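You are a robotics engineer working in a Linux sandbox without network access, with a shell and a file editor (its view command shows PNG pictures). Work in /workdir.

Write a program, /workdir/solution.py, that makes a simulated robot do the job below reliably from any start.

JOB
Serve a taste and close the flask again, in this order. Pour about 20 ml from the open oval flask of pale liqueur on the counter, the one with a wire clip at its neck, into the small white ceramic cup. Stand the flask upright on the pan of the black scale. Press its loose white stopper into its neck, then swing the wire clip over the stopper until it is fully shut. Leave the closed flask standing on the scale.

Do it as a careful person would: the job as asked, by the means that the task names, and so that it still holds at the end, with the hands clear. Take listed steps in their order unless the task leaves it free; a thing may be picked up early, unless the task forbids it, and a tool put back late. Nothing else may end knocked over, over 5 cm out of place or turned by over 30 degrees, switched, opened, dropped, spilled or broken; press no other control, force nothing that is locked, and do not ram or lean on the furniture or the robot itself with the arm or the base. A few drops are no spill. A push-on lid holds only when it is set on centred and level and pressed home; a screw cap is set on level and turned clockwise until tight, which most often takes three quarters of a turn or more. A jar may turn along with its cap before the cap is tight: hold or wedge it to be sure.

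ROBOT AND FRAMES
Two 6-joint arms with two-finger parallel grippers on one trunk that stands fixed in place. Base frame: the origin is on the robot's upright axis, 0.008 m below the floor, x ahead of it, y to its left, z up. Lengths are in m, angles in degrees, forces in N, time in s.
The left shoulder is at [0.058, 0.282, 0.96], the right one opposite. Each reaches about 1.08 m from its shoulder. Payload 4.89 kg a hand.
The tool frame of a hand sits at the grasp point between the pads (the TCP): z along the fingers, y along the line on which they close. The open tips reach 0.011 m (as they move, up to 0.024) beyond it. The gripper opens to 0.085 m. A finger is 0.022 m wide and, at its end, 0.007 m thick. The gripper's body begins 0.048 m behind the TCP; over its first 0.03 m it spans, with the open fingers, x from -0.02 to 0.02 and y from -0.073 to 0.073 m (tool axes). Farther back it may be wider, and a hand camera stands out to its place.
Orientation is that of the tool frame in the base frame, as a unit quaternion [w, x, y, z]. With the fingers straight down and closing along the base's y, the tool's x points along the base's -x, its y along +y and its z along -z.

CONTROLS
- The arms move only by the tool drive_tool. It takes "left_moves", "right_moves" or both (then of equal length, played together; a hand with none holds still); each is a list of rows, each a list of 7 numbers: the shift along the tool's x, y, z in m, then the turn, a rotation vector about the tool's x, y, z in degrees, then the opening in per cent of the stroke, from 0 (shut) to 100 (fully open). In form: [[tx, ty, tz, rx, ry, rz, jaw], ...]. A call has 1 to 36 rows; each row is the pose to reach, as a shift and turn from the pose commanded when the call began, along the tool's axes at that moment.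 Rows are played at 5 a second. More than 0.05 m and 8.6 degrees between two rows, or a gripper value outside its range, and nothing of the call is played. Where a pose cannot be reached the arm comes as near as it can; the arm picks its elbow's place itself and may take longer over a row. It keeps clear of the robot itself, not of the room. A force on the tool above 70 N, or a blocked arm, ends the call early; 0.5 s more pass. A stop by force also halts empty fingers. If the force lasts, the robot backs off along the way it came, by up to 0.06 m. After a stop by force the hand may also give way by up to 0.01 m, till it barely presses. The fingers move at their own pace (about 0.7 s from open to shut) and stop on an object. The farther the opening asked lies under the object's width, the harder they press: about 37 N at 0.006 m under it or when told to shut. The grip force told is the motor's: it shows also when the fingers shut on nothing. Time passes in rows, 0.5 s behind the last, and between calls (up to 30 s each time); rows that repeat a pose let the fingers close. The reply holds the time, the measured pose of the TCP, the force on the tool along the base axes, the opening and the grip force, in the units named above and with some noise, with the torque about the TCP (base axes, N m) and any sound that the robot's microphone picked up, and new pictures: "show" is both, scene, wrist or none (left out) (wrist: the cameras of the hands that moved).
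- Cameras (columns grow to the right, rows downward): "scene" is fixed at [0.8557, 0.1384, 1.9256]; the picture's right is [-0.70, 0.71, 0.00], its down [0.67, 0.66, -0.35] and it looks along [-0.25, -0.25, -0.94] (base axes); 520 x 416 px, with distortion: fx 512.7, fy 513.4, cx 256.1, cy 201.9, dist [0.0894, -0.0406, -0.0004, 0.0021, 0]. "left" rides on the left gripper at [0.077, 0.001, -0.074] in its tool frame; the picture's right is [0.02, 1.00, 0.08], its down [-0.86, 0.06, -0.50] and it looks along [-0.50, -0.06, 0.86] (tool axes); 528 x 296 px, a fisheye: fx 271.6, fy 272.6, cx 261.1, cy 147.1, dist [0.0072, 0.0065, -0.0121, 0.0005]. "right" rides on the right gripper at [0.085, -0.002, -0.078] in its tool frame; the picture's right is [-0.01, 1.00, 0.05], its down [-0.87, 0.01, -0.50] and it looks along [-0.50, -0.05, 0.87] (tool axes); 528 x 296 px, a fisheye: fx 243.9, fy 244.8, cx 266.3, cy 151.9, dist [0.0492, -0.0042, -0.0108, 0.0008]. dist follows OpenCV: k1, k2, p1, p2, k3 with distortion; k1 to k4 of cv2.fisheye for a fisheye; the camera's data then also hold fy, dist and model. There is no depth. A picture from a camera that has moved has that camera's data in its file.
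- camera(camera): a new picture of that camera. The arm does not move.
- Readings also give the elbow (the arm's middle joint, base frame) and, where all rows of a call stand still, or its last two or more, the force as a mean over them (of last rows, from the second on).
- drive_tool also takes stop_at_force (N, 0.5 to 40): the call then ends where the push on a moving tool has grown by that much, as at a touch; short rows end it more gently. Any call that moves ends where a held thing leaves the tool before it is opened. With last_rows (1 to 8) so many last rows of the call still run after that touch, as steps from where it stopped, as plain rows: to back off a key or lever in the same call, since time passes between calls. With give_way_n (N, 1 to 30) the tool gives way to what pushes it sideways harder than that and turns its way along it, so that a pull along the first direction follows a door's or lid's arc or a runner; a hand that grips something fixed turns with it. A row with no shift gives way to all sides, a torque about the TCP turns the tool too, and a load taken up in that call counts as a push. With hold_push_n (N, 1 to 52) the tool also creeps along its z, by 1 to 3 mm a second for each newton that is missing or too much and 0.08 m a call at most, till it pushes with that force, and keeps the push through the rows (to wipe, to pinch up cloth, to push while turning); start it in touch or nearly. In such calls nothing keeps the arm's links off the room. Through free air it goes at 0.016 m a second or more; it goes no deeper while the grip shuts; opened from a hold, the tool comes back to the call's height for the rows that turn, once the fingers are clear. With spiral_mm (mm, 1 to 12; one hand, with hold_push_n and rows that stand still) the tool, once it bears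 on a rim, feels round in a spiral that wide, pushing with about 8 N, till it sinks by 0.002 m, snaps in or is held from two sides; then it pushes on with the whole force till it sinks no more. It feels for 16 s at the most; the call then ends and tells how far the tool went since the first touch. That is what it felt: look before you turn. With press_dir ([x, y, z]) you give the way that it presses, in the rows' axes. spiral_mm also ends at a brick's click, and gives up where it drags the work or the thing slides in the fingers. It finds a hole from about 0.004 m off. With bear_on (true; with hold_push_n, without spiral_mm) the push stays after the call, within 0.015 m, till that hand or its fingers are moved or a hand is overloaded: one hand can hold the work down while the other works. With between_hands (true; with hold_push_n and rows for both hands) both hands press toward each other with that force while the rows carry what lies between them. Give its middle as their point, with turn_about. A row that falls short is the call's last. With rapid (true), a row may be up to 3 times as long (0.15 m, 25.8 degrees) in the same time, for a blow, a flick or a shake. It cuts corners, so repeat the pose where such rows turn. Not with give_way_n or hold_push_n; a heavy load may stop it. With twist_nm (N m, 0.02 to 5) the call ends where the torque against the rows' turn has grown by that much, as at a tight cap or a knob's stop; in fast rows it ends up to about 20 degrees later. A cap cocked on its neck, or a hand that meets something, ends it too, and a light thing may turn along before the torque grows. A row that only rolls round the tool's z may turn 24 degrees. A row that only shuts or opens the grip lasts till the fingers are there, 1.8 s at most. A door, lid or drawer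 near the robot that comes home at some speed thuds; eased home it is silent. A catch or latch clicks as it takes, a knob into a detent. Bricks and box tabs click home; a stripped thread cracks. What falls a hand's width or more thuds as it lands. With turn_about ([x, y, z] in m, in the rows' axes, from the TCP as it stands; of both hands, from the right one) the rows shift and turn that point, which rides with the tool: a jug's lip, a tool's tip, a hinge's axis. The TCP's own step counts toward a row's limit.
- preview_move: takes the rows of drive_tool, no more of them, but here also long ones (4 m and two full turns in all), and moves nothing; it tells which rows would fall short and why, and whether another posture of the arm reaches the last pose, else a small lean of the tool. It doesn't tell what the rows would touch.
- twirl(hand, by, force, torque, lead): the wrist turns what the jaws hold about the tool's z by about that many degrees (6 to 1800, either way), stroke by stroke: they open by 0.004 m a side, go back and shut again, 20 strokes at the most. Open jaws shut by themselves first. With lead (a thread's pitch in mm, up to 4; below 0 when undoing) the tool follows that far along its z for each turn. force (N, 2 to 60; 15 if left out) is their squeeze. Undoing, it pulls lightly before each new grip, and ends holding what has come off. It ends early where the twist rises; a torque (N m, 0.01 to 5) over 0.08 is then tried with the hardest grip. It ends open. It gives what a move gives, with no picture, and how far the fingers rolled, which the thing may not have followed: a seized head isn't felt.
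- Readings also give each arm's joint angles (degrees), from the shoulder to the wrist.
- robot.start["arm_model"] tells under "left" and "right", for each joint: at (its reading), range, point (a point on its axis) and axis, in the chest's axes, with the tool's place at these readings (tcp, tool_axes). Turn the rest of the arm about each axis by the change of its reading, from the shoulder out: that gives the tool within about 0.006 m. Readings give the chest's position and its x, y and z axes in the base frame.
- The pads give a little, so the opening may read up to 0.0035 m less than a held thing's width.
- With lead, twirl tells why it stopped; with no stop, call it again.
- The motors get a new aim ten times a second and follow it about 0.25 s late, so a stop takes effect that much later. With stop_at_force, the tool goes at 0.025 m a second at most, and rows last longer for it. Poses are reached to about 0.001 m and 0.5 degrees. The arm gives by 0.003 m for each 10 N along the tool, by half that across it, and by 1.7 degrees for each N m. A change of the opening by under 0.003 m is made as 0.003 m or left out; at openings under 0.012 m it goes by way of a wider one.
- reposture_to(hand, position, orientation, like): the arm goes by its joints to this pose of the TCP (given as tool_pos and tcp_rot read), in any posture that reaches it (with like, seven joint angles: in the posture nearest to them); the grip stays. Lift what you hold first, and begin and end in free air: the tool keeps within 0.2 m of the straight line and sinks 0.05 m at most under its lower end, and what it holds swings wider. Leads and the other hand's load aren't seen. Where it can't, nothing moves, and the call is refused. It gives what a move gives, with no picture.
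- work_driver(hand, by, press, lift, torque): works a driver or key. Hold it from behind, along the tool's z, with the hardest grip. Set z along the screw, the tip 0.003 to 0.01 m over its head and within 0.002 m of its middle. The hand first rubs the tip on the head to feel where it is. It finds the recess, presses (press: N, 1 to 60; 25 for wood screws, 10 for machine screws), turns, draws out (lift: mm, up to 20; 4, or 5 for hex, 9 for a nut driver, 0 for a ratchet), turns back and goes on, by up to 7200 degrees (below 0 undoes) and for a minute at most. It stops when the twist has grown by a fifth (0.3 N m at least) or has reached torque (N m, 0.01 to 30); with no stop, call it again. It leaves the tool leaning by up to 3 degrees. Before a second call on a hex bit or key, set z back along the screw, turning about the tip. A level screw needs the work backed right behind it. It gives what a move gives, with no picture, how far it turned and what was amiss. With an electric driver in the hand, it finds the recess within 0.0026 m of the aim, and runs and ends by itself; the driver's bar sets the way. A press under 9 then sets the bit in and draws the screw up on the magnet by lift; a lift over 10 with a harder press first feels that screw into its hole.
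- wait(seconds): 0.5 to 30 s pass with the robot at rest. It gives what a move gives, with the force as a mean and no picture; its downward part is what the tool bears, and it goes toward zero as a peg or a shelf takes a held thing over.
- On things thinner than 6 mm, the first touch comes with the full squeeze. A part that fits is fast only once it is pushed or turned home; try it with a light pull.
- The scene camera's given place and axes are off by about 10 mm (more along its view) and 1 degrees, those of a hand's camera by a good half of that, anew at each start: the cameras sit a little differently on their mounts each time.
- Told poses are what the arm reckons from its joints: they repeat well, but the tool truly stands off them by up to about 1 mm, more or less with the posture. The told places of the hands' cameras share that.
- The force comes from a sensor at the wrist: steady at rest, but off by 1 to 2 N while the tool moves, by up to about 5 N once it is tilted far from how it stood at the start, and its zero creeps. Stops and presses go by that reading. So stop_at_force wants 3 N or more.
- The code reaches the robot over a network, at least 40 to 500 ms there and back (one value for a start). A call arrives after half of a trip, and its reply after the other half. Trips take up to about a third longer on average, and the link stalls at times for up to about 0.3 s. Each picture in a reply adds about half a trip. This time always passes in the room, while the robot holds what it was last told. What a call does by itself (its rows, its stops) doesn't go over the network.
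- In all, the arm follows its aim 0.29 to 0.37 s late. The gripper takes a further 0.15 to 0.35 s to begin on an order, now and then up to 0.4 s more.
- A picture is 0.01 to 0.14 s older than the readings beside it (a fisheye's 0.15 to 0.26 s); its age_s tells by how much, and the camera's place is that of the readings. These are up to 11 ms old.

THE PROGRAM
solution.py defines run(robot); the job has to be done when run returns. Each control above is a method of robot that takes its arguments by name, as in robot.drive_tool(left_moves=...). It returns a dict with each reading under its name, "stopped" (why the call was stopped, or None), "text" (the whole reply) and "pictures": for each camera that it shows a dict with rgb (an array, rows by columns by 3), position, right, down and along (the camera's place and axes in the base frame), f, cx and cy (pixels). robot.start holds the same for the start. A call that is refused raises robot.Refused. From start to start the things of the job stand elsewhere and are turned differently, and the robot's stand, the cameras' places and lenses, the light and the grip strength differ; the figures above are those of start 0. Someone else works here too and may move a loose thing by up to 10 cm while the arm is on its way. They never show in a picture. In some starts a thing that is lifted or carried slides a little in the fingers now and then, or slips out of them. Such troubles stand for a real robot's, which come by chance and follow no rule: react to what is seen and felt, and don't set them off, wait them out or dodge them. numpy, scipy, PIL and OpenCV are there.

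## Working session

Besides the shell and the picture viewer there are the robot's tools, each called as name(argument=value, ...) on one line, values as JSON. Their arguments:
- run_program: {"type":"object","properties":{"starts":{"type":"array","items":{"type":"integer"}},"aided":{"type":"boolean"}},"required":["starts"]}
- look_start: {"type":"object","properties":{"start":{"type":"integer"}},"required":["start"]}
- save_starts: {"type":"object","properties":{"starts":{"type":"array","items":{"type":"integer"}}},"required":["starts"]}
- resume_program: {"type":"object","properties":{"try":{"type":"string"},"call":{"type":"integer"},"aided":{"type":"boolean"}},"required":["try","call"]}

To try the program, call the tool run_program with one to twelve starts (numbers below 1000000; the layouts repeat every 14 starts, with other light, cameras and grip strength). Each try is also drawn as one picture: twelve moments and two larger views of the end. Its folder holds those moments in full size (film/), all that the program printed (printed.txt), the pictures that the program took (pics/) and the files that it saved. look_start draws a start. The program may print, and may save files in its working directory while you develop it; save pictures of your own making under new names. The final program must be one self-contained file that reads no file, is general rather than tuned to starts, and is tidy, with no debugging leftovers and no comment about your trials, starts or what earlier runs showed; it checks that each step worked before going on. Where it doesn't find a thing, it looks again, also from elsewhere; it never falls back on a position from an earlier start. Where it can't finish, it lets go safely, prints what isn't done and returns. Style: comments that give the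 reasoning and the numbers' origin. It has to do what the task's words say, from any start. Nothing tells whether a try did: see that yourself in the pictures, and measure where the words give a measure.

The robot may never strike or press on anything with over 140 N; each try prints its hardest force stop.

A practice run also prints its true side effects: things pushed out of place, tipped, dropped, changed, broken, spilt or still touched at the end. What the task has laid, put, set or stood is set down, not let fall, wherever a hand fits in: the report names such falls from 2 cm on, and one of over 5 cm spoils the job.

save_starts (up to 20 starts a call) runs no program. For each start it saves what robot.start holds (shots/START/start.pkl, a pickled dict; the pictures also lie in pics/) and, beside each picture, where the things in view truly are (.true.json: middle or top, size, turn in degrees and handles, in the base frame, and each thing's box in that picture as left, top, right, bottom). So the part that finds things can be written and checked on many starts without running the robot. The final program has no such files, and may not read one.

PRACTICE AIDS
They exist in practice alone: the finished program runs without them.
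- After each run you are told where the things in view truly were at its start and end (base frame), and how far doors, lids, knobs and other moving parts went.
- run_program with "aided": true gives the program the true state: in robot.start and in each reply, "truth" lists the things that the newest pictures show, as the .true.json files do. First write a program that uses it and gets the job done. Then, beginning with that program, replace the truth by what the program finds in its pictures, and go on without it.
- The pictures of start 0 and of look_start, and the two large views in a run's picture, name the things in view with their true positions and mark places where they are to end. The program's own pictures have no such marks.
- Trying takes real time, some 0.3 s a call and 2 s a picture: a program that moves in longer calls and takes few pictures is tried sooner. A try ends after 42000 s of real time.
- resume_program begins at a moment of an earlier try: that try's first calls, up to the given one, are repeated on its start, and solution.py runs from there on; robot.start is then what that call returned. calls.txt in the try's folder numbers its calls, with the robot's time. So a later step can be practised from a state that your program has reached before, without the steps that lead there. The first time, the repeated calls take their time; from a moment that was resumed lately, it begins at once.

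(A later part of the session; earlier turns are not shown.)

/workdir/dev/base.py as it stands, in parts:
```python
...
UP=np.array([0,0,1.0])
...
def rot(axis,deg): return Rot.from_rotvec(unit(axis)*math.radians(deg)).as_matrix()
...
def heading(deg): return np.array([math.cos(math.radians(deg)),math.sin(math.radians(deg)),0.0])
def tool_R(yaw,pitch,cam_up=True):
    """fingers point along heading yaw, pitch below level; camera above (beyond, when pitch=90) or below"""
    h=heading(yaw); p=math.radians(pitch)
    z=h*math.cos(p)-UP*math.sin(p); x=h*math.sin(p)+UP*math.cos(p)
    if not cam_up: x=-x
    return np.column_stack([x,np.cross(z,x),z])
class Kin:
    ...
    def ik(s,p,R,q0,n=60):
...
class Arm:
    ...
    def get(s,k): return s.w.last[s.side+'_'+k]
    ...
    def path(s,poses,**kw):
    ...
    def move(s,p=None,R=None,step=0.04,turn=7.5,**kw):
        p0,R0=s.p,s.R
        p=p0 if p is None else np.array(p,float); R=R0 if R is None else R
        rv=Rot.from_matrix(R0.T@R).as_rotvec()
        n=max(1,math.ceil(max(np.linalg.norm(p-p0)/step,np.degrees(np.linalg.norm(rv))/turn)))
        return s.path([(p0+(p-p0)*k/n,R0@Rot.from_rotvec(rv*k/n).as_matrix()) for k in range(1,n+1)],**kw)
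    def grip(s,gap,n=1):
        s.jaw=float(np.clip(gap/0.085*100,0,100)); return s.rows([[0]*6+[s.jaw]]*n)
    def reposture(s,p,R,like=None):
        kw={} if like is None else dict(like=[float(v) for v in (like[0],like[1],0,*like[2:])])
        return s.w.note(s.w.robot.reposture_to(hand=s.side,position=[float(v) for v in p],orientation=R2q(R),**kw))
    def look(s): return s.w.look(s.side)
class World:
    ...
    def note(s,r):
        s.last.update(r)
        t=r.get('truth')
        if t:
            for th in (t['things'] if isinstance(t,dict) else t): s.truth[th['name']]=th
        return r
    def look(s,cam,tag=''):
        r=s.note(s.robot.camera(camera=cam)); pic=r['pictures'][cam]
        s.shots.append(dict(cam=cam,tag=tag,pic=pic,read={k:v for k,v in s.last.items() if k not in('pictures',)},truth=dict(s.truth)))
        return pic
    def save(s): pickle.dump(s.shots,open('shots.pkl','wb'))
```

run_program(starts=[0], aided=true)

```text
start 0: the program ran to its end; ended at 18 s after 15 calls; force stops 0; side effects: none; picture: runs/003_start0/film.png
truly, at the start (base frame, m): large clip top flask middle [0.786, 0.139, 0.949], turned 13.0 degrees; ceramic tasting cup middle [0.643, 0.173, 0.887], turned -179.0 degrees; kitchen scale pan top [0.863, -0.131, 0.876], turned -88.0 degrees; wire clip middle [0.792, 0.114, 1.016], turned to 85.0 degrees (shut 0.0, open 85.0)
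truly, at the end (base frame, m): large clip top flask middle [0.786, 0.139, 0.949], turned 13.0 degrees; ceramic tasting cup middle [0.643, 0.173, 0.887], turned -179.0 degrees; kitchen scale pan top [0.863, -0.131, 0.876], turned -88.0 degrees; wire clip middle [0.792, 0.114, 1.016], turned to 85.0 degrees (shut 0.0, open 85.0); bottle stopper middle [0.789, 0.075, 0.867], turned -105.0 degrees; certificate card middle [0.964, 0.113, 0.858], its own corners [[0.92, 0.173, 0.858], [0.933, 0.046, 0.858], [1.008, 0.054, 0.858], [0.995, 0.181, 0.858]], 100% lying open; certificate card middle [0.939, 0.253, 0.858], its own corners [[0.906, 0.319, 0.858], [0.897, 0.192, 0.858], [0.973, 0.187, 0.858], [0.982, 0.313, 0.858]], 100% lying open; top base unit drawer middle [0.84, 0.204, 0.743], slid to 0.0 (shut 0.0, open 0.475); kitchen scale middle [0.845, -0.132, 0.867], turned -88.0 degrees; kitchen scale tare button middle [0.761, -0.19, 0.877], slid to -0.0 (shut 0.0, open 0.002); rubber stamp middle [1.114, 0.124, 0.897], turned -84.0 degrees; ink pad middle [1.104, -0.013, 0.866], turned -73.0 degrees
truly, parts that move: wire clip turns from 0 (shut) to 85 (open) degrees: 85 at the start, 85 to 85 on the way, 85 at the end; top base unit drawer slides from 0 (shut) to 475 (open) mm: 0 at the start, 0 to 0 on the way, 0 at the end; kitchen scale tare button slides from 0 (shut) to 2 (open) mm: -0 at the start, -0 to -0 on the way, -0 at the end; second base unit drawer slides from 0 (shut) to 475 (open) mm: 0 at the start, 0 to 0 on the way, 0 at the end
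.0853, 'right_grip_force': 0.0, 'right_joint angles': [27.5, -5.9, 0.0, 75.4, 69.5, 90.0, 27.5], 'right_elbow': [0.018, -0.4342, 1.3832], 'chest position': [-0.0002, -0.0, 0.9599], 'chest axes': [[1.0, 0.0, 0.0], [0.0, 1.0, 0.0], [0.0, 0.0, 1.0]], 'truth': [{'name': 'large clip top flask', 'centre': [0.786, 0.139, 0.949], 'size': [0.071, 0.034, 0.182], 'yaw': 13.0, 'tilt': 0, 'foot_top_z': [0.858, 1.04]}, {'name': 'ceramic tasting cup', 'centre': [0.643, 0.173, 0.887], 'size': [0.05, 0.049, 0.058], 'yaw': -179.0, 'tilt': 0, 'foot_top_z': [0.858, 0.916]}, {'name': 'kitchen scale pan', 'top': [0.863, -0.131, 0.876], 'size': [0.146, 0.14], 'yaw': -88.0}, {'name': 'wire clip', 'centre': [0.792, 0.114, 1.016], 'handles': [[0.795, 0.099, 1.018]], 'moves': 'turns', 'axis': [0.97, 0.23, 0.0], 'pivot': [0.786, 0.139, 1.014], 'now': 85.0, 'shut_open': [0.0, 85.0]}, {'name': 'bottle stopper', 'centre': [0.789, 0.075, 0.867], 'size': [0.024, 0.024, 0.017], 'yaw': -105.0, 'tilt': 0, 'foot_top_z': [0.858, 0.875]}, {'name': 'certificate card', 'centre': [0.964, 0.113, 0.858], 'corners': [[1.008, 0.054, 0.858], [0.995, 0.181, 0.858], [0.92, 0.173, 0.858], [0.933, 0.046, 0.858]], 'top_z': 0.858, 'own_corners': [[0.92, 0.173, 0.858], [0.933, 0.046, 0.858], [1.008, 0.054, 0.858], [0.995, 0.181, 0.858]], 'lies_open': 1.0}, {'name': 'certificate card', 'centre': [0.939, 0.253, 0.858], 'corners': [[0.982, 0.313, 0.858], [0.906, 0.319, 0.858], [0.897, 0.192, 0.858], [0.973, 0.187, 0.858]], 'top_z': 0.858, 'own_corners': [[0.906, 0.319, 0.858], [0.897, 0.192, 0.858], [0.973, 0.187, 0.858], [0.982, 0.313, 0.858]], 'lies_open': 1.0}, {'name': 'top base unit drawer', 'centre': [0.84, 0.204, 0.743], 'handles': [[0.607, 0.197, 0.759]], 'moves': 'slides', 'axis': [-1.0, -0.03, 0.0], 'now': 0.0, 'shut_open':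 [0.0, 0.475]}, {'name': 'kitchen scale', 'centre': [0.845, -0.132, 0.867], 'size': [0.17, 0.22, 0.018], 'yaw': -88.0, 'tilt': 0, 'foot_top_z': [0.858, 0.876]}, {'name': 'kitchen scale tare button', 'centre': [0.761, -0.19, 0.877], 'handles': [[0.761, -0.19, 0.879]], 'moves': 'slides', 'axis': [0.0, 0.0, -1.0], 'now': -0.0, 'shut_open': [0.0, 0.002]}, {'name': 'rubber stamp', 'centre': [1.114, 0.124, 0.897], 'size': [0.062, 0.032, 0.078], 'yaw': -84.0, 'tilt': 0, 'foot_top_z': [0.858, 0.936], 'handles': [[1.114, 0.124, 0.919]]}, {'name': 'ink pad', 'centre': [1.104, -0.013, 0.866], 'size': [0.11, 0.144, 0.016], 'yaw': -73.0, 'tilt': 0, 'foot_top_z': [0.858, 0.874]}], 'pictures': {}}
```

```bash
cd /workdir; ls -R runs/003_start0 | head -50; cut -c1-220 runs/003_start0/printed.txt | head -80; cut -c1-200 runs/003_start0/calls.txt
cat > dev/mont.py <<'EOF'
import sys,cv2,numpy as np
def mont(ims,cols,out,scale=1.0):
    ims=[cv2.resize(i,None,fx=scale,fy=scale,interpolation=cv2.INTER_CUBIC if scale>1 else cv2.INTER_AREA) for i in ims]
    h=max(i.shape[0] for i in ims); w=max(i.shape[1] for i in ims)
    rows=-(-len(ims)//cols); M=np.zeros((rows*h,cols*w,3),np.uint8)
    for k,i in enumerate(ims):
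        if i.ndim==2: i=np.dstack([i]*3)
        M[k//cols*h:k//cols*h+i.shape[0],k%cols*w:k%cols*w+i.shape[1]]=i
    cv2.imwrite(out,M)
if __name__=='__main__':
    mont([cv2.imread(f) for f in sys.argv[4:]],int(sys.argv[2]),sys.argv[1],float(sys.argv[3]))
EOF
python3 dev/mont.py pics/a.png 2 1.8 runs/003_start0/pics/0*[1-9]*_left.png
```

```text
runs/003_start0:
calls.txt
film
film.png
pics
printed.txt
shots.pkl
solution.py

runs/003_start0/film:
00_0s.png
01_0s.png
02_6s.png
03_6s.png
04_6s.png
05_12s.png
06_12s.png
07_15s.png
08_15s.png
09_15s.png
10_18s.png
11_18s.png

runs/003_start0/pics:
000_left.json
000_left.png
000_right.json
000_right.png
000_scene.json
000_scene.png
004_left.json
004_left.png
006_left.json
006_left.png
008_left.json
008_left.png
010_left.json
010_left.png
013_left.json
013_left.png
015_left.json
015_left.png
016_scene.json
016_scene.png
[{'name': 'large clip top flask', 'centre': [0.786, 0.139, 0.949], 'size': [0.071, 0.034, 0.182], 'yaw': 13.0, 'tilt': 0, 'foot_top_z': [0.858, 1.04]}, {'name': 'ceramic tasting cup', 'centre': [0.643, 0.173, 0.887], 'si
[  16.01476759   -1.24719729   95.35868436  333.10928652 -103.82901093
    8.15722458]
[  16.01196244   -1.24626149   95.35411498  -26.898175   -103.82484096
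    8.16405652]
time_s: 4.7
left_tool_pos: [0.5494, 0.2001, 1.1496]
left_tcp_rot: [0.0, 0.865, -0.002, 0.502]
left_force: [3.4, 1.6, 2.5]
left_ft_torque: [-0.05, 0.48, -0.15]
left_finger_gap: 0.0853
left_grip_force: 0.0
left_joint angles: [15.9, -1.5, 0.0, 95.7, -26.6, -103.6, 7.9]
left_elbow: [0.0479, 0.416, 1.3851]
right_tool_pos: [0.3735, -0.1053, 1.2778]
right_tcp_rot: [0.0, 0.0, 1.0, 0.0]
right_force: [0.2, 0.4, 0.3]
right_ft_torque: [-0.05, 0.02, -0.01]
right_finger_gap: 0.0853
right_grip_force: 0.1
right_joint angles: [27.5, -5.9, 0.0, 75.4, 69.5, 90.0, 27.5]
right_elbow: [0.018, -0.4342, 1.3832]
chest position: [-0.0002, -0.0, 0.9599]
chest axes: [[1.0, 0.0, 0.0], [0.0, 1.0, 0.0], [0.0, 0.0, 1.0]]
[0.6685 0.1118 1.0181] [  28.7   26.2   88.8    4.7 -130.2   13.3] [2.2, 1.6, 1.6]
[0.6706 0.112  0.988 ] [ 2.920e+01  2.800e+01  1.010e+02  3.880e+01 -1.322e+02  1.000e-01] [3.5, 2.2, 2.7]
[0.6929 0.1765 0.9877] [ 2.700e+00  1.860e+01  1.159e+02  4.460e+01 -7.070e+01  1.000e-01] [3.7, 0.7, 4.1]
[0.7173 0.212  0.9885] [-12.   25.  102.2  27.6 -31.5  -8.5] [2.8, -0.4, 5.3]
[0.7586 0.1682 1.0275] [ -6.5  27.4  91.7  20.7 -36.4  -6.5] [3.1, 0.2, 4.6]
[0.7565 0.1365 1.0719] [  15.4   46.8   32.4  -66.4 -100.8   20.1] [2.0, 0.8, 0.8]
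taken dict_keys(['stopped', 'text', 'taken', 'truth', 'pictures']) [{'name': 'large clip top flask', 'centre': [0.786, 0.139, 0.949], 'size': [0.071, 0.034, 0.182], 'yaw': 13.0, 'tilt': 0, 'foot_top_z': [0.858, 1.04]}, {
time_s: 18.0
left_tool_pos: [0.7568, 0.1364, 1.072]
left_tcp_rot: [0.004, 0.949, 0.067, 0.308]
left_force: [2.4, 0.9, 0.7]
left_mean force: [2.35, 0.81, 0.73]
left_ft_torque: [-0.09, 0.3, -0.03]
left_finger_gap: 0.0853
left_grip_force: 0.1
left_joint angles: [15.4, 46.8, 0.0, 32.4, -66.3, -100.8, 20.1]
left_elbow: [0.357, 0.331, 1.251]
right_tool_pos: [0.3735, -0.1055, 1.2778]
right_tcp_rot: [0.0, 0.0, 1.0, 0.0]
right_force: [0.2, 0.3, 0.3]
right_mean force: [0.1, 0.4, 0.25]
right_ft_torque: [-0.04, 0.02, 0.0]
right_finger_gap: 0.0853
right_grip_force: 0.0
right_joint angles: [27.5, -5.9, 0.0, 75.4, 69.5, 90.0, 27.5]
right_elbow: [0.018, -0.4342, 1.3832]
chest position: [-0.0002, -0.0, 0.9599]
chest axes: [[1.0, 0.0, 0.0], [0.0, 1.0, 0.0], [0.0, 0.0, 1.0]] {'stopped': None, 'time_s': 18.0, 'left_tool_pos': [0.7568, 0.1364, 1.072], 'left_tcp_rot': [0.004, 0.949, 0.067, 0.308], 'left_force': [2.4, 0.9, 0.7], 'le
1 4.7 s reposture_to
2 6.4 s drive_tool
3 6.4 s camera
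4 7.7 s drive_tool
5 7.8 s camera
6 9.5 s drive_tool
7 9.5 s camera
8 11.1 s drive_tool
9 11.1 s camera
10 12.2 s drive_tool
11 12.3 s camera
12 15.2 s drive_tool
13 15.2 s camera
14 15.3 s camera
15 18.0 s wait
```

View /workdir/pics/a.png

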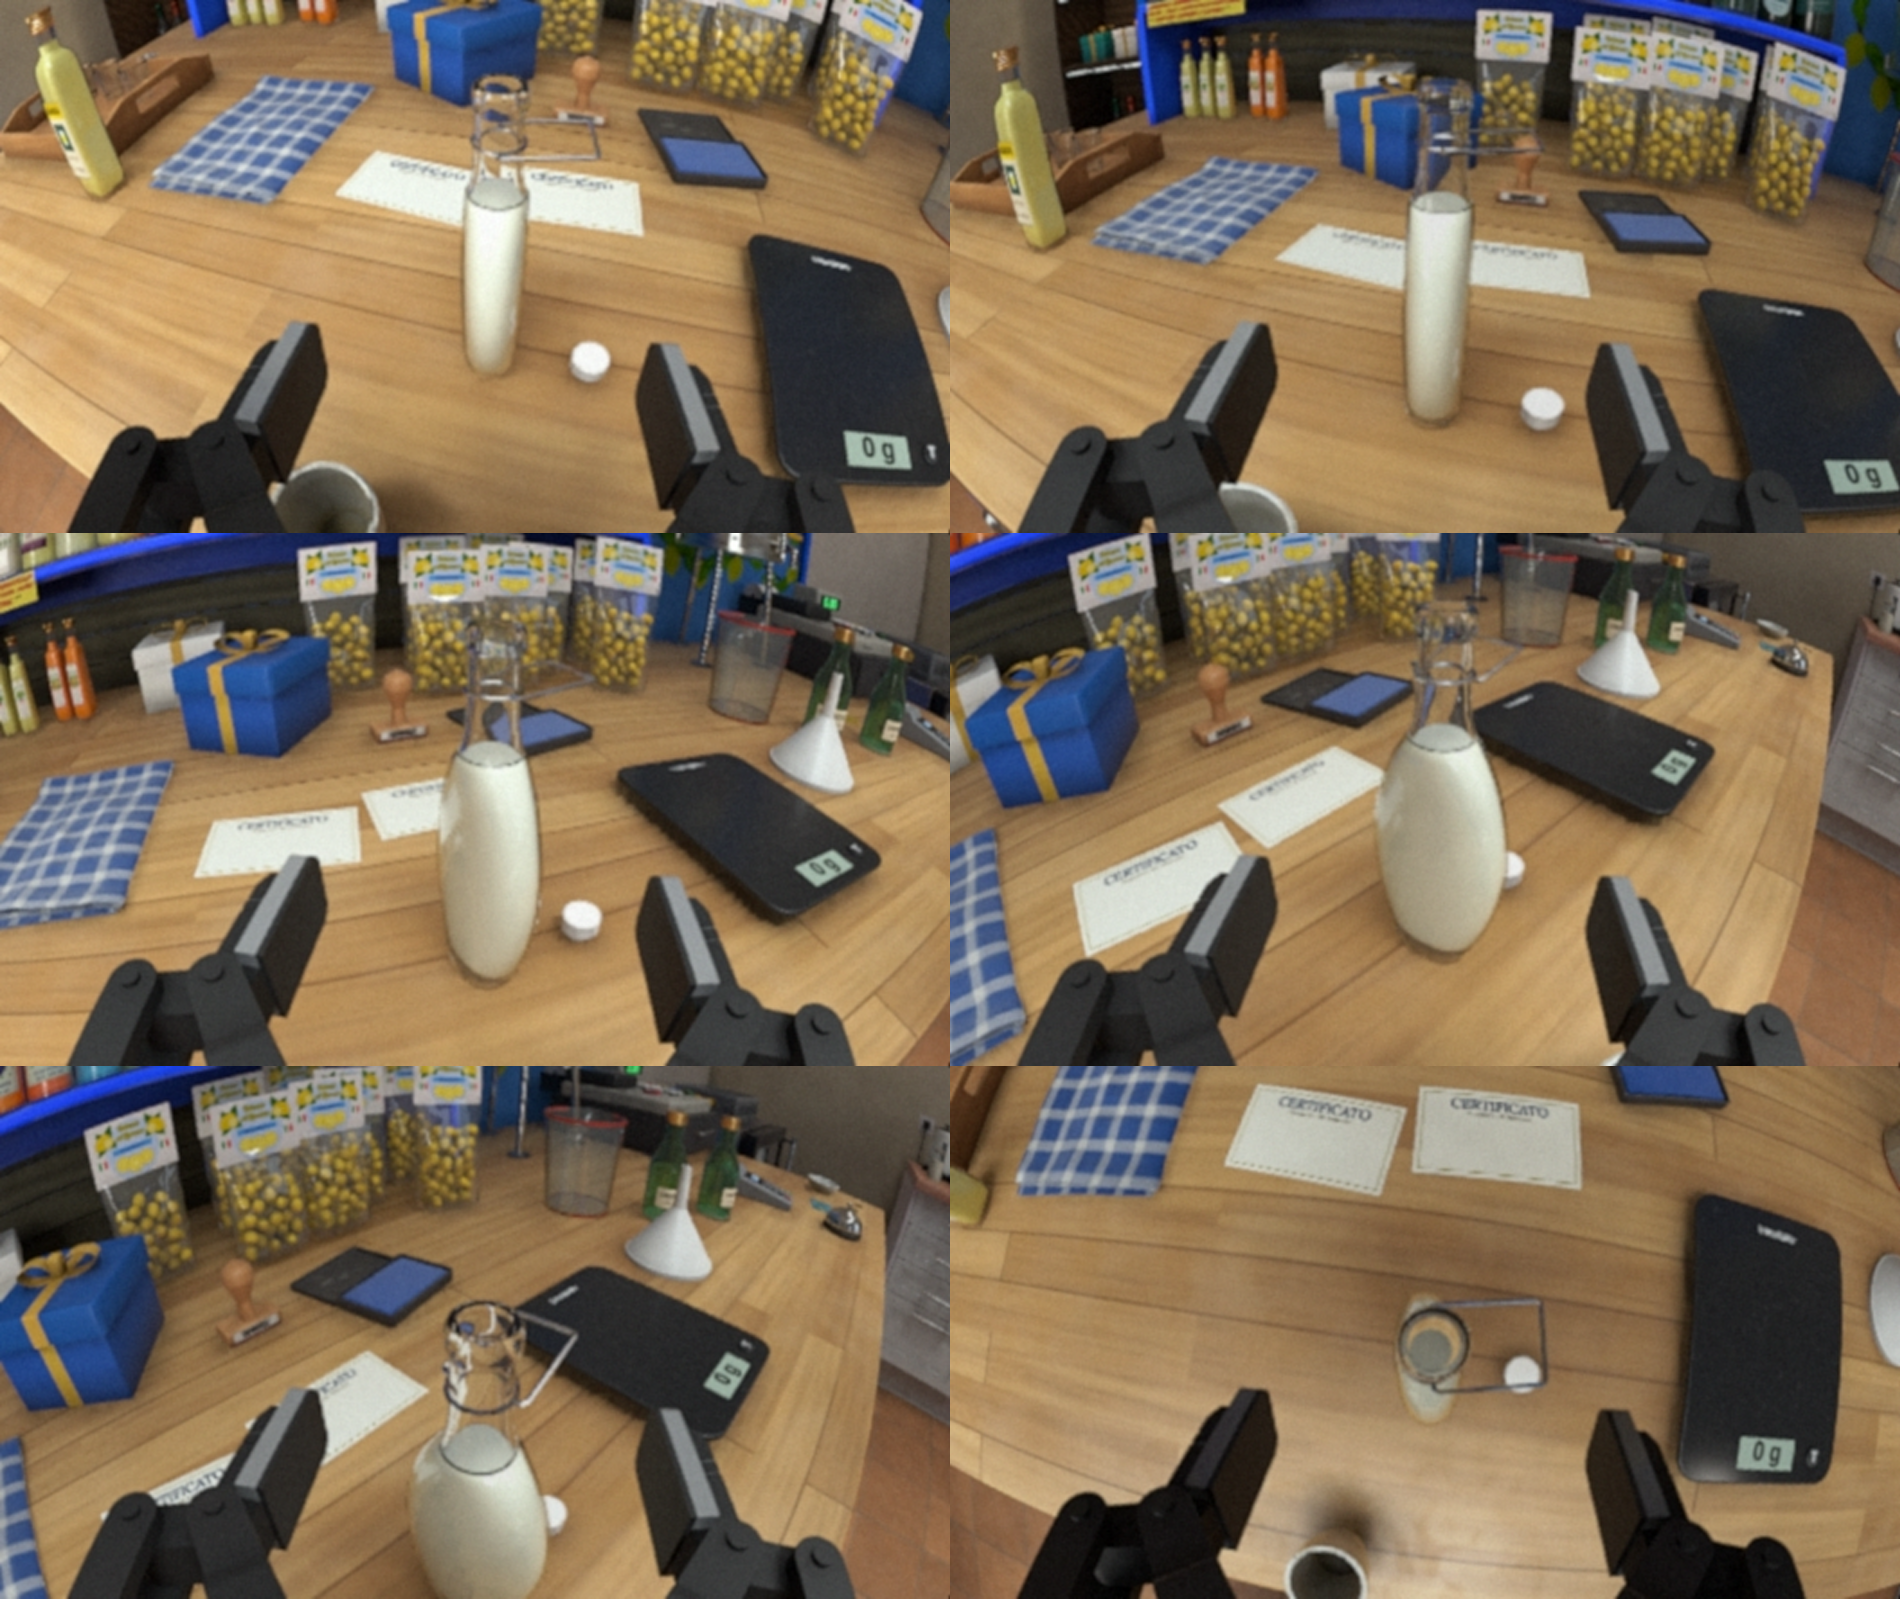

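View /workdir/runs/003_start0/film.png

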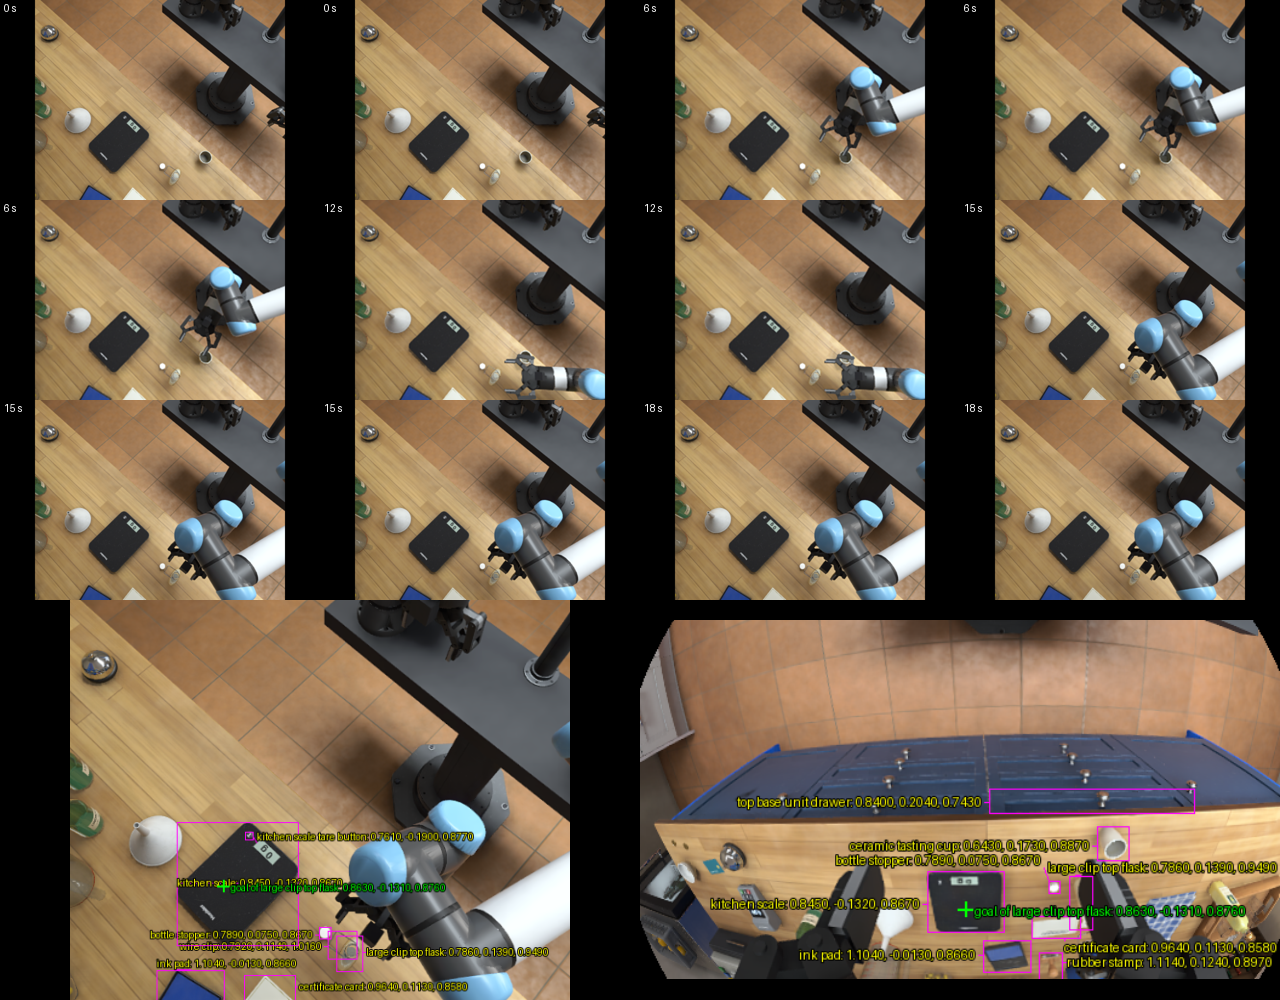

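```bash
cd /workdir; cat >> dev/base.py <<'EOF'
np.set_printoptions(precision=4,suppress=True,linewidth=160)
def cam_pose(target,yaw,elev,dist):
    """tool pose whose camera (on top) looks at target from elevation elev"""
    R=tool_R(yaw,elev-30); d=heading(yaw)*math.cos(math.radians(elev))-UP*math.sin(math.radians(elev))
    return np.array(target)-d*dist-R@np.array([0.08,0,-0.076]),R
EOF
cat > dev/e2.py <<'EOF'
def run(robot):
    w=World(robot); L=w.L; Rt=w.Rt
    f=w.truth['large clip top flask']; c=np.array(f['centre']); yaw=f['yaw']; z0=f['foot_top_z'][0]
    cup=np.array(w.truth['ceramic tasting cup']['centre']); cup[2]=z0+0.058
    try:
        R=tool_R(0,30); p=np.array([0.55,0.2,1.15])
        L.reposture(p,R,like=L.kin.ik(p,R,[0,-10,110,0,-90,0]))
        R=tool_R(20,30); p=np.array([0.5,-0.25,1.15])
        Rt.reposture(p,R,like=Rt.kin.ik(p,R,[0,-10,110,0,-90,0])); print(Rt.q)
        R=tool_R(yaw,20); g=np.array([c[0],c[1],z0+0.075])
        L.move(g-R[:,2]*0.10,R); L.move(g,R,step=0.02); L.move(g,R); L.look()
        print(robot.wait(seconds=2)['left_mean force'])
        r=L.grip(0.04); r=L.grip(0.0,3); print('gap',L.get('finger_gap'),L.get('grip_force'),L.get('force'))
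        L.move(g+UP*0.08,R,step=0.01); L.look(); print(w.truth['large clip top flask'],L.p)
        print(robot.wait(seconds=2)['left_mean force'])
        Rg=R; lipT=None
        tdir=heading(yaw+70); axis=np.cross(UP,tdir)
        lip=np.array([c[0],c[1],z0+0.182])+tdir*0.010; lipT=Rg.T@(lip-g)
        Y=rot(UP,-yaw-50)
        def pose(t,h):
            R=Y@rot(axis,t)@Rg; return cup+UP*h-Y@tdir*0.005-R@lipT,R
        L.move(*pose(0,0.2),step=0.02,turn=4); print(L.q)
        Rt.move(*cam_pose(cup,120,50,0.22)); print(Rt.q,Rt.p); 
        L.path([pose(t,0.2-0.16*t/50) for t in np.arange(2.5,51,2.5)]); print(L.q)
        Rt.look(); w.look('scene')
        for t in [55,60,64,68,70,72,74,76,78,80,82,84]:
            L.move(*pose(t,max(0.015,0.04-(t-50)*0.001)),turn=1); r=w.note(robot.wait(seconds=2)); Rt.look()
            print(t,L.q,r['left_mean force'],w.truth['large clip top flask'],w.truth['wire clip']['now'],[l for l in r['text'].split('\n') if 'sound' in l])
        print(w.truth['ceramic tasting cup'])
        L.path([pose(t,max(0.015,0.04-(t-50)*0.001)) for t in np.arange(82,49,-2)]+[pose(t,0.2-0.16*t/50) for t in np.arange(47.5,-1,-2.5)])
        Rt.look(); L.look()
    finally: w.save()
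EOF
cat dev/base.py dev/e2.py > solution.py
```

```text
(no output)
```

run_program(starts=[0], aided=true)

```text
start 0: the program ran to its end; ended at 93 s after 57 calls; force stops 0; side effects: used cup tipped; used cup was pushed out of place; stock clip is still touched; picture: runs/004_start0/film.png
truly, at the start (base frame, m): large clip top flask middle [0.786, 0.139, 0.949], turned 13.0 degrees; ceramic tasting cup middle [0.643, 0.173, 0.887], turned -179.0 degrees; kitchen scale pan top [0.863, -0.131, 0.876], turned -88.0 degrees; wire clip middle [0.792, 0.114, 1.016], turned to 85.0 degrees (shut 0.0, open 85.0)
truly, at the end (base frame, m): large clip top flask middle [0.629, 0.167, 1.02], turned -50.0 degrees; ceramic tasting cup middle [0.645, 0.179, 0.88], turned 169.0 degrees; kitchen scale pan top [0.863, -0.131, 0.876], turned -88.0 degrees; wire clip middle [0.609, 0.152, 1.087], turned to 85.0 degrees (shut 0.0, open 85.0); bottle stopper middle [0.789, 0.075, 0.867], turned -105.0 degrees; kitchen scale tare button middle [0.761, -0.19, 0.877], slid to -0.0 (shut 0.0, open 0.002); kitchen scale middle [0.845, -0.132, 0.867], turned -88.0 degrees; certificate card middle [0.939, 0.253, 0.858], its own corners [[0.906, 0.319, 0.858], [0.897, 0.192, 0.858], [0.973, 0.187, 0.858], [0.982, 0.313, 0.858]], 100% lying open; certificate card middle [0.964, 0.113, 0.858], its own corners [[0.92, 0.173, 0.858], [0.933, 0.046, 0.858], [1.008, 0.054, 0.858], [0.995, 0.181, 0.858]], 100% lying open
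truly, parts that move: wire clip turns from 0 (shut) to 85 (open) degrees: 85 at the start, 85 to 85 on the way, 85 at the end; kitchen scale tare button slides from 0 (shut) to 2 (open) mm: -0 at the start, -0 to -0 on the way, -0 at the end; top base unit drawer slides from 0 (shut) to 475 (open) mm: 0 at the start, 0 to 0 on the way, 0 at the end; second base unit drawer slides from 0 (shut) to 475 (open) mm: 0 at the start, 0 to 0 on the way, 0 at the end
lask', 'centre': [0.558, 0.142, 0.908], 'size': [0.071, 0.034, 0.182], 'yaw': -59.0, 'tilt': 60, 'foot_top_z': [0.838, 0.979]} 85.0 []
64 [ -8.5  38.1  98.  -42.5 -25.7 -18.4] [2.08, -0.61, 1.38] {'name': 'large clip top flask', 'centre': [0.556, 0.14, 0.911], 'size': [0.071, 0.034, 0.182], 'yaw': -61.0, 'tilt': 64, 'foot_top_z': [0.845, 0.976]} 85.0 []
68 [ -8.6  39.1  97.4 -46.3 -25.1 -18.6] [1.63, -1.13, 0.71] {'name': 'large clip top flask', 'centre': [0.551, 0.139, 0.912], 'size': [0.071, 0.034, 0.182], 'yaw': -61.0, 'tilt': 68, 'foot_top_z': [0.851, 0.972]} 85.0 []
70 [ -8.7  39.5  97.  -48.2 -25.  -18.7] [1.02, -1.26, 1.5] {'name': 'large clip top flask', 'centre': [0.55, 0.139, 0.913], 'size': [0.071, 0.034, 0.182], 'yaw': -62.0, 'tilt': 69, 'foot_top_z': [0.855, 0.971]} 85.0 []
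72 [ -8.7  40.2  96.7 -49.7 -24.4 -18.9] [0.87, -1.14, 1.02] {'name': 'large clip top flask', 'centre': [0.549, 0.138, 0.914], 'size': [0.071, 0.034, 0.182], 'yaw': -62.0, 'tilt': 71, 'foot_top_z': [0.858, 0.969]} 85.0 []
74 [ -8.9  40.9  96.3 -52.2 -24.  -19.5] [1.38, -0.86, 1.09] {'name': 'large clip top flask', 'centre': [0.549, 0.138, 0.915], 'size': [0.071, 0.034, 0.182], 'yaw': -63.0, 'tilt': 74, 'foot_top_z': [0.863, 0.968]} 85.0 []
76 [ -9.   41.   96.6 -52.9 -23.5 -18.7] [0.9, -1.46, 0.92] {'name': 'large clip top flask', 'centre': [0.548, 0.138, 0.918], 'size': [0.071, 0.034, 0.182], 'yaw': -63.0, 'tilt': 75, 'foot_top_z': [0.868, 0.968]} 85.0 []
78 [ -8.8  41.6  95.7 -56.2 -23.4 -19.7] [0.96, -1.43, 0.84] {'name': 'large clip top flask', 'centre': [0.548, 0.137, 0.921], 'size': [0.071, 0.034, 0.182], 'yaw': -65.0, 'tilt': 77, 'foot_top_z': [0.874, 0.969]} 85.0 []
80 [ -9.   42.2  95.5 -58.5 -23.1 -20.4] [1.68, -1.47, 1.26] {'name': 'large clip top flask', 'centre': [0.547, 0.138, 0.923], 'size': [0.071, 0.034, 0.182], 'yaw': -65.0, 'tilt': 80, 'foot_top_z': [0.879, 0.968]} 85.0 []
82 [ -9.1  42.6  95.1 -61.  -22.8 -20.9] [1.72, -1.78, 1.57] {'name': 'large clip top flask', 'centre': [0.548, 0.138, 0.928], 'size': [0.071, 0.034, 0.182], 'yaw': -66.0, 'tilt': 82, 'foot_top_z': [0.887, 0.969]} 85.0 []
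84 [ -9.2  42.9  94.9 -63.  -22.3 -21.5] [1.4, -1.25, 1.16] {'name': 'large clip top flask', 'centre': [0.548, 0.137, 0.931], 'size': [0.071, 0.034, 0.182], 'yaw': -67.0, 'tilt': 83, 'foot_top_z': [0.893, 0.97]} 85.0 []
{'name': 'ceramic tasting cup', 'centre': [0.635, 0.174, 0.88], 'size': [0.05, 0.049, 0.058], 'yaw': -138.0, 'tilt': 84, 'foot_top_z': [0.852, 0.908]}
```

```bash
cd /workdir; cut -c1-220 runs/004_start0/printed.txt | head -10; python3 dev/mont.py pics/a.png 3 1 $(ls runs/004_start0/pics/*.png | grep -v 000_ | head -6)
```

```text
[ -9.  -15.2 107.5 -31.  -64.9 -15.6]
[3.25, 1.75, 1.29]
gap 0.0332 37.4 [2.7, 1.7, 1.2]
{'name': 'large clip top flask', 'centre': [0.787, 0.138, 1.03], 'size': [0.071, 0.034, 0.182], 'yaw': 13.0, 'tilt': 1, 'foot_top_z': [0.938, 1.121]} [0.7863 0.1388 1.0128]
[2.84, 1.34, -2.4]
[ -7.7  16.9 102.3  -5.3 -37.3 -28.2]
[  5.5  49.1  55.9 -66.4 -22.6 -78.9] [ 0.6379 -0.0053  1.0295]
[ -8.1  34.1 101.  -28.8 -28.7 -17.5]
55 [ -8.1  35.5  99.6 -34.5 -28.1 -18.2] [1.79, -0.77, 1.65] {'name': 'large clip top flask', 'centre': [0.561, 0.142, 0.906], 'size': [0.071, 0.034, 0.182], 'yaw': -58.0, 'tilt': 55, 'foot_top_z': [0.831, 0.982]} 85.0 [
60 [ -8.4  36.6  99.  -38.2 -27.1 -17.5] [1.43, -0.81, 1.22] {'name': 'large clip top flask', 'centre': [0.558, 0.142, 0.908], 'size': [0.071, 0.034, 0.182], 'yaw': -59.0, 'tilt': 60, 'foot_top_z': [0.838, 0.979]} 85.0 [
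```

View /workdir/pics/a.png

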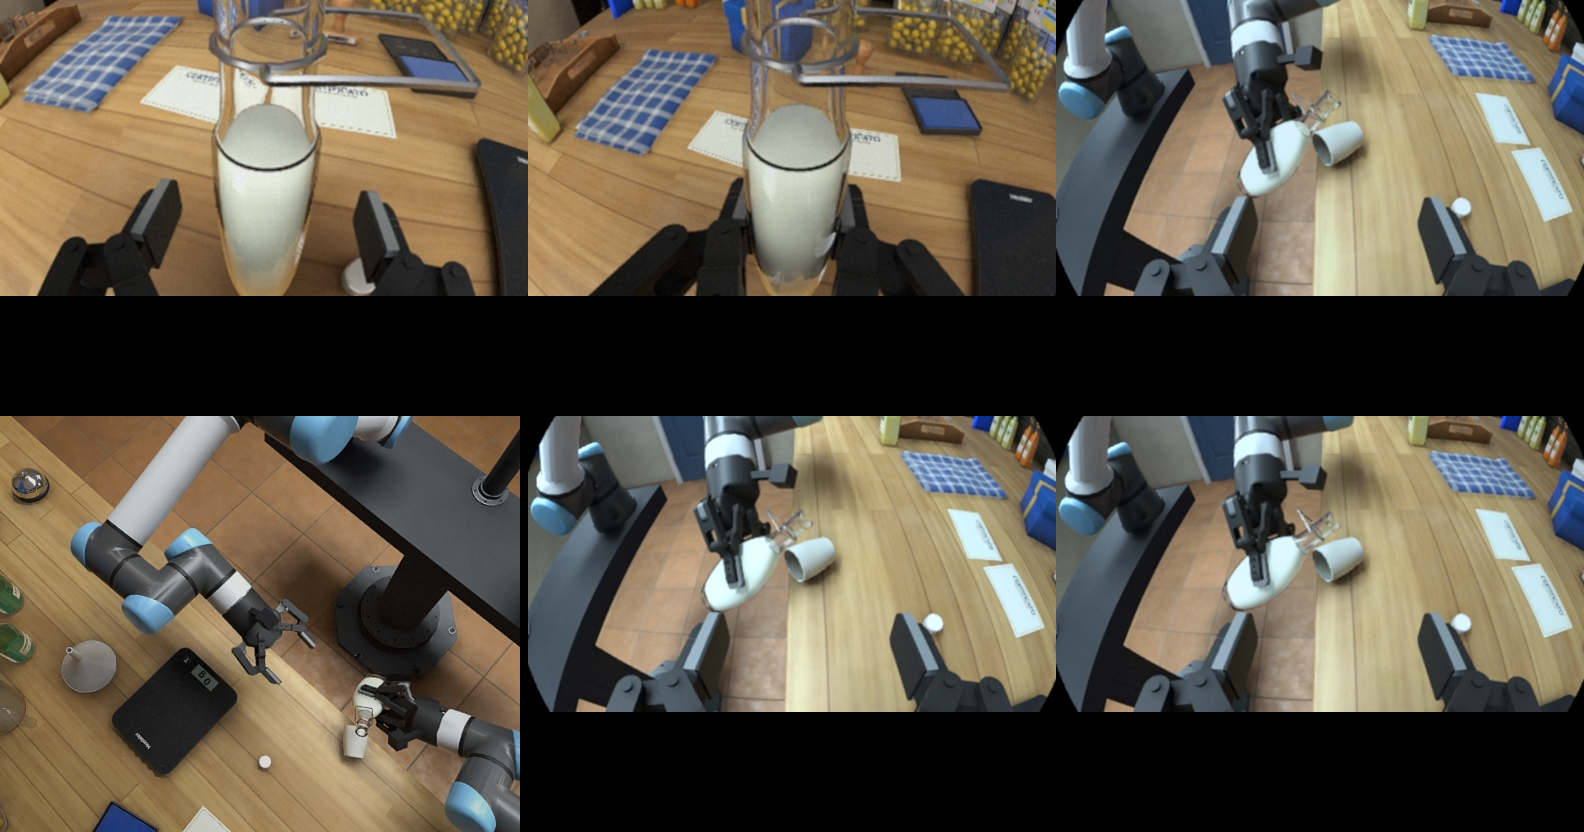

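```bash
cd /workdir; python3 - <<'EOF'
import sys,glob,cv2; sys.path.insert(0,'dev')
from mont import mont
fs=sorted(glob.glob('runs/004_start0/pics/*.png'))[-8:]
mont([cv2.imread(f)[0:280,120:400] for f in fs],4,'pics/a.png',1.5)
EOF
```

```text
(no output)
```

View /workdir/pics/a.png

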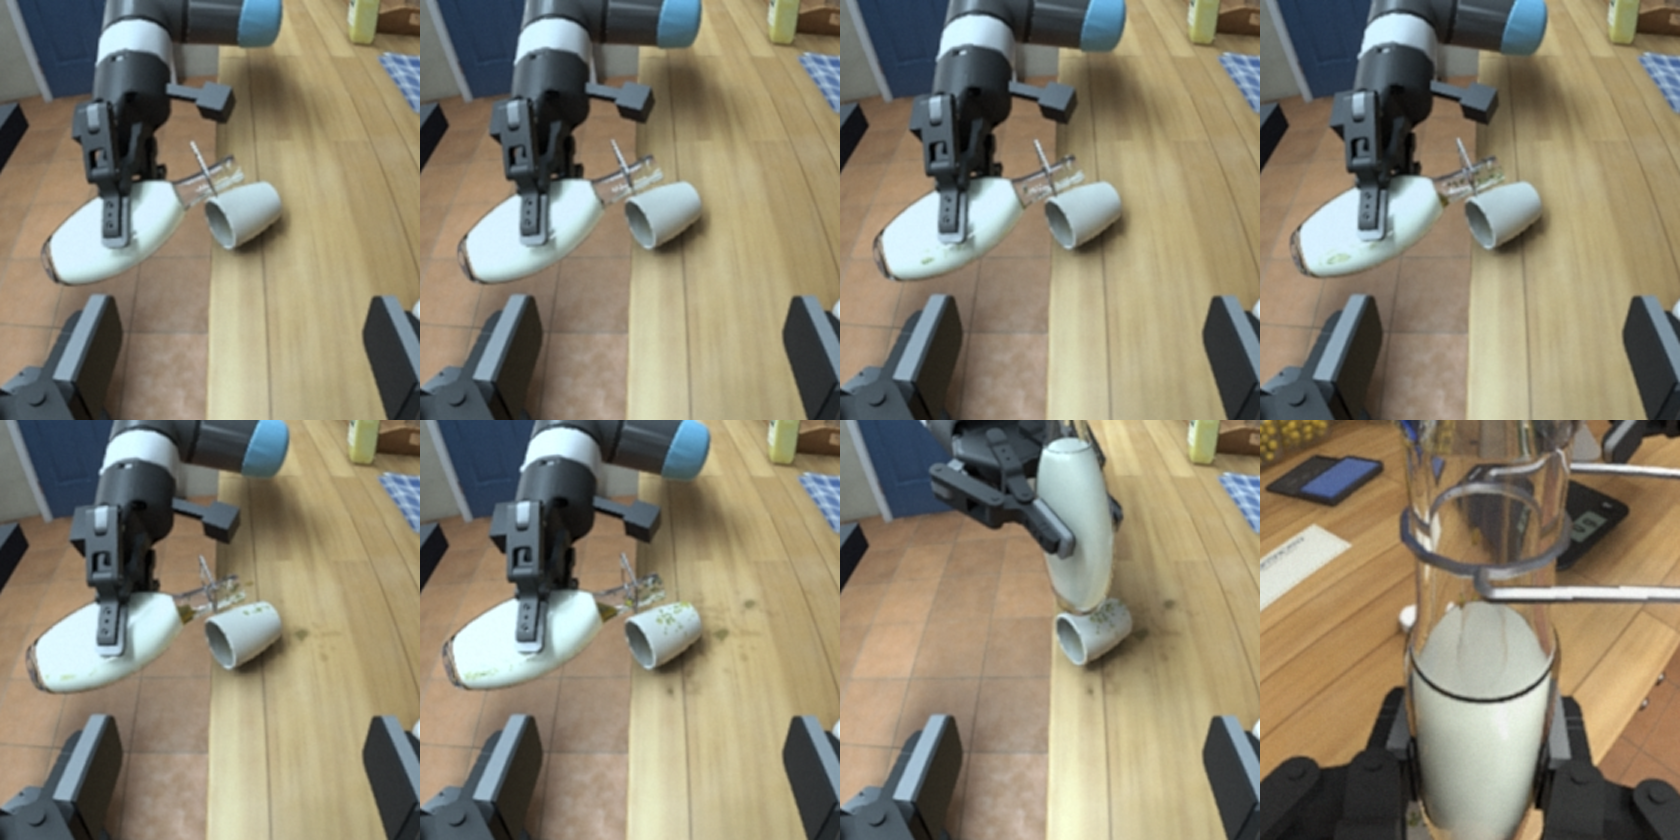

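```bash
cd /workdir; cat >> dev/base.py <<'EOF'
PROFILE=np.array([[0,.015,.012],[.02,.026,.015],[.045,.034,.017],[.07,.0355,.017],[.095,.031,.017],[.115,.023,.016],[.128,.015,.013],[.14,.012,.012],[.156,.014,.014],[.182,.012,.012]])
def flask_pts():
    z=np.linspace(0,.182,30); a=np.interp(z,PROFILE[:,0],PROFILE[:,1]); b=np.interp(z,PROFILE[:,0],PROFILE[:,2]); t=np.linspace(0,2*np.pi,24,endpoint=False)
    return np.stack([a[:,None]*np.cos(t),b[:,None]*np.sin(t),z[:,None]+0*t],-1).reshape(-1,3)
EOF
cat > dev/e3.py <<'EOF'
def run(robot):
    w=World(robot); L=w.L; Rt=w.Rt
    f=w.truth['large clip top flask']; c=np.array(f['centre']); yaw=f['yaw']; z0=f['foot_top_z'][0]
    cup=np.array(w.truth['ceramic tasting cup']['centre']); pan=np.array(w.truth['kitchen scale pan']['top'])
    try:
        R=tool_R(0,30); p=np.array([0.55,0.2,1.15])
        L.reposture(p,R,like=L.kin.ik(p,R,[0,-10,110,0,-90,0]))
        R=tool_R(20,30); p=np.array([0.5,-0.35,1.15])
        Rt.reposture(p,R,like=Rt.kin.ik(p,R,[0,-10,110,0,-90,0])); print(Rt.q)
        R=tool_R(-30,30); g=np.array([cup[0],cup[1],z0+0.04])
        L.move(g-R[:,2]*0.1,R); L.move(g,R,step=0.02); L.grip(0.055); L.grip(0.044,3); print(L.get('finger_gap'))
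        spot=pan+np.array([-0.02,0.04,0])
        L.move(g+UP*0.08,R); L.move(g+UP*0.08+[0,-0.2,0],R); L.move(spot+UP*0.1,R); L.move(spot+UP*0.0405,R,step=0.01); L.grip(0.085,3); L.move(L.p-R[:,2]*0.08+UP*0.03,R)
        L.move([0.6,-0.05,1.1],R)
        Rt.move(*cam_pose(spot+UP*0.058,50,60,0.20)); print(Rt.q,Rt.p); Rt.look()
        cup=np.array(w.truth['ceramic tasting cup']['centre']); cup[2]=pan[2]+0.058; print(cup)
        R=tool_R(yaw,20); g=np.array([c[0],c[1],z0+0.075])
        L.move(g-R[:,2]*0.10,R); L.move(g,R,step=0.02); L.move(g,R)
        r=L.grip(0.04); r=L.grip(0.0,3); print('gap',L.get('finger_gap'),L.get('grip_force'),L.get('force'))
        L.move(g+UP*0.1,R,step=0.01)
        Rg=R
        tdir=heading(yaw+70); axis=np.cross(UP,tdir)
        lip=np.array([c[0],c[1],z0+0.182])+tdir*0.010; lipT=Rg.T@(lip-g)
        P=(flask_pts()@rot(UP,yaw).T+[c[0],c[1],z0]-lip)
        Y=rot(UP,-yaw-60)
        def pose(t):
            M=Y@rot(axis,t); o=cup-Y@tdir*0.005; Q=P@M.T+o
            floor=np.where(np.hypot(*(Q-cup)[:,:2].T)<0.035,cup[2]+0.008,pan[2]+0.01)
            h=(floor-Q[:,2]).max()
            R=M@Rg; return o+UP*h-R@lipT,R
        L.move(*pose(0),step=0.02,turn=4); print(L.q)
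        L.path([pose(t) for t in np.arange(2.5,71,2.5)]); print(L.q)
        Rt.look(); w.look('scene')
        for t in [74,76,78,80,81,82,83,84,85,86,87,88,89,90,91,92]:
            L.move(*pose(t),turn=1); r=w.note(robot.wait(seconds=2)); w.look('right',t); w.look('scene',t)
            print(t,r['time_s'],L.q,w.truth['large clip top flask']['tilt'],w.truth['wire clip']['now'],[l for l in r['text'].split('\n') if 'sound' in l])
        print(w.truth['ceramic tasting cup'])
        L.path([pose(t) for t in np.arange(90,-1,-2.5)])
        Rt.look(); w.look('scene')
    finally: w.save()
EOF
cat dev/base.py dev/e3.py > solution.py
```

```text
(no output)
```

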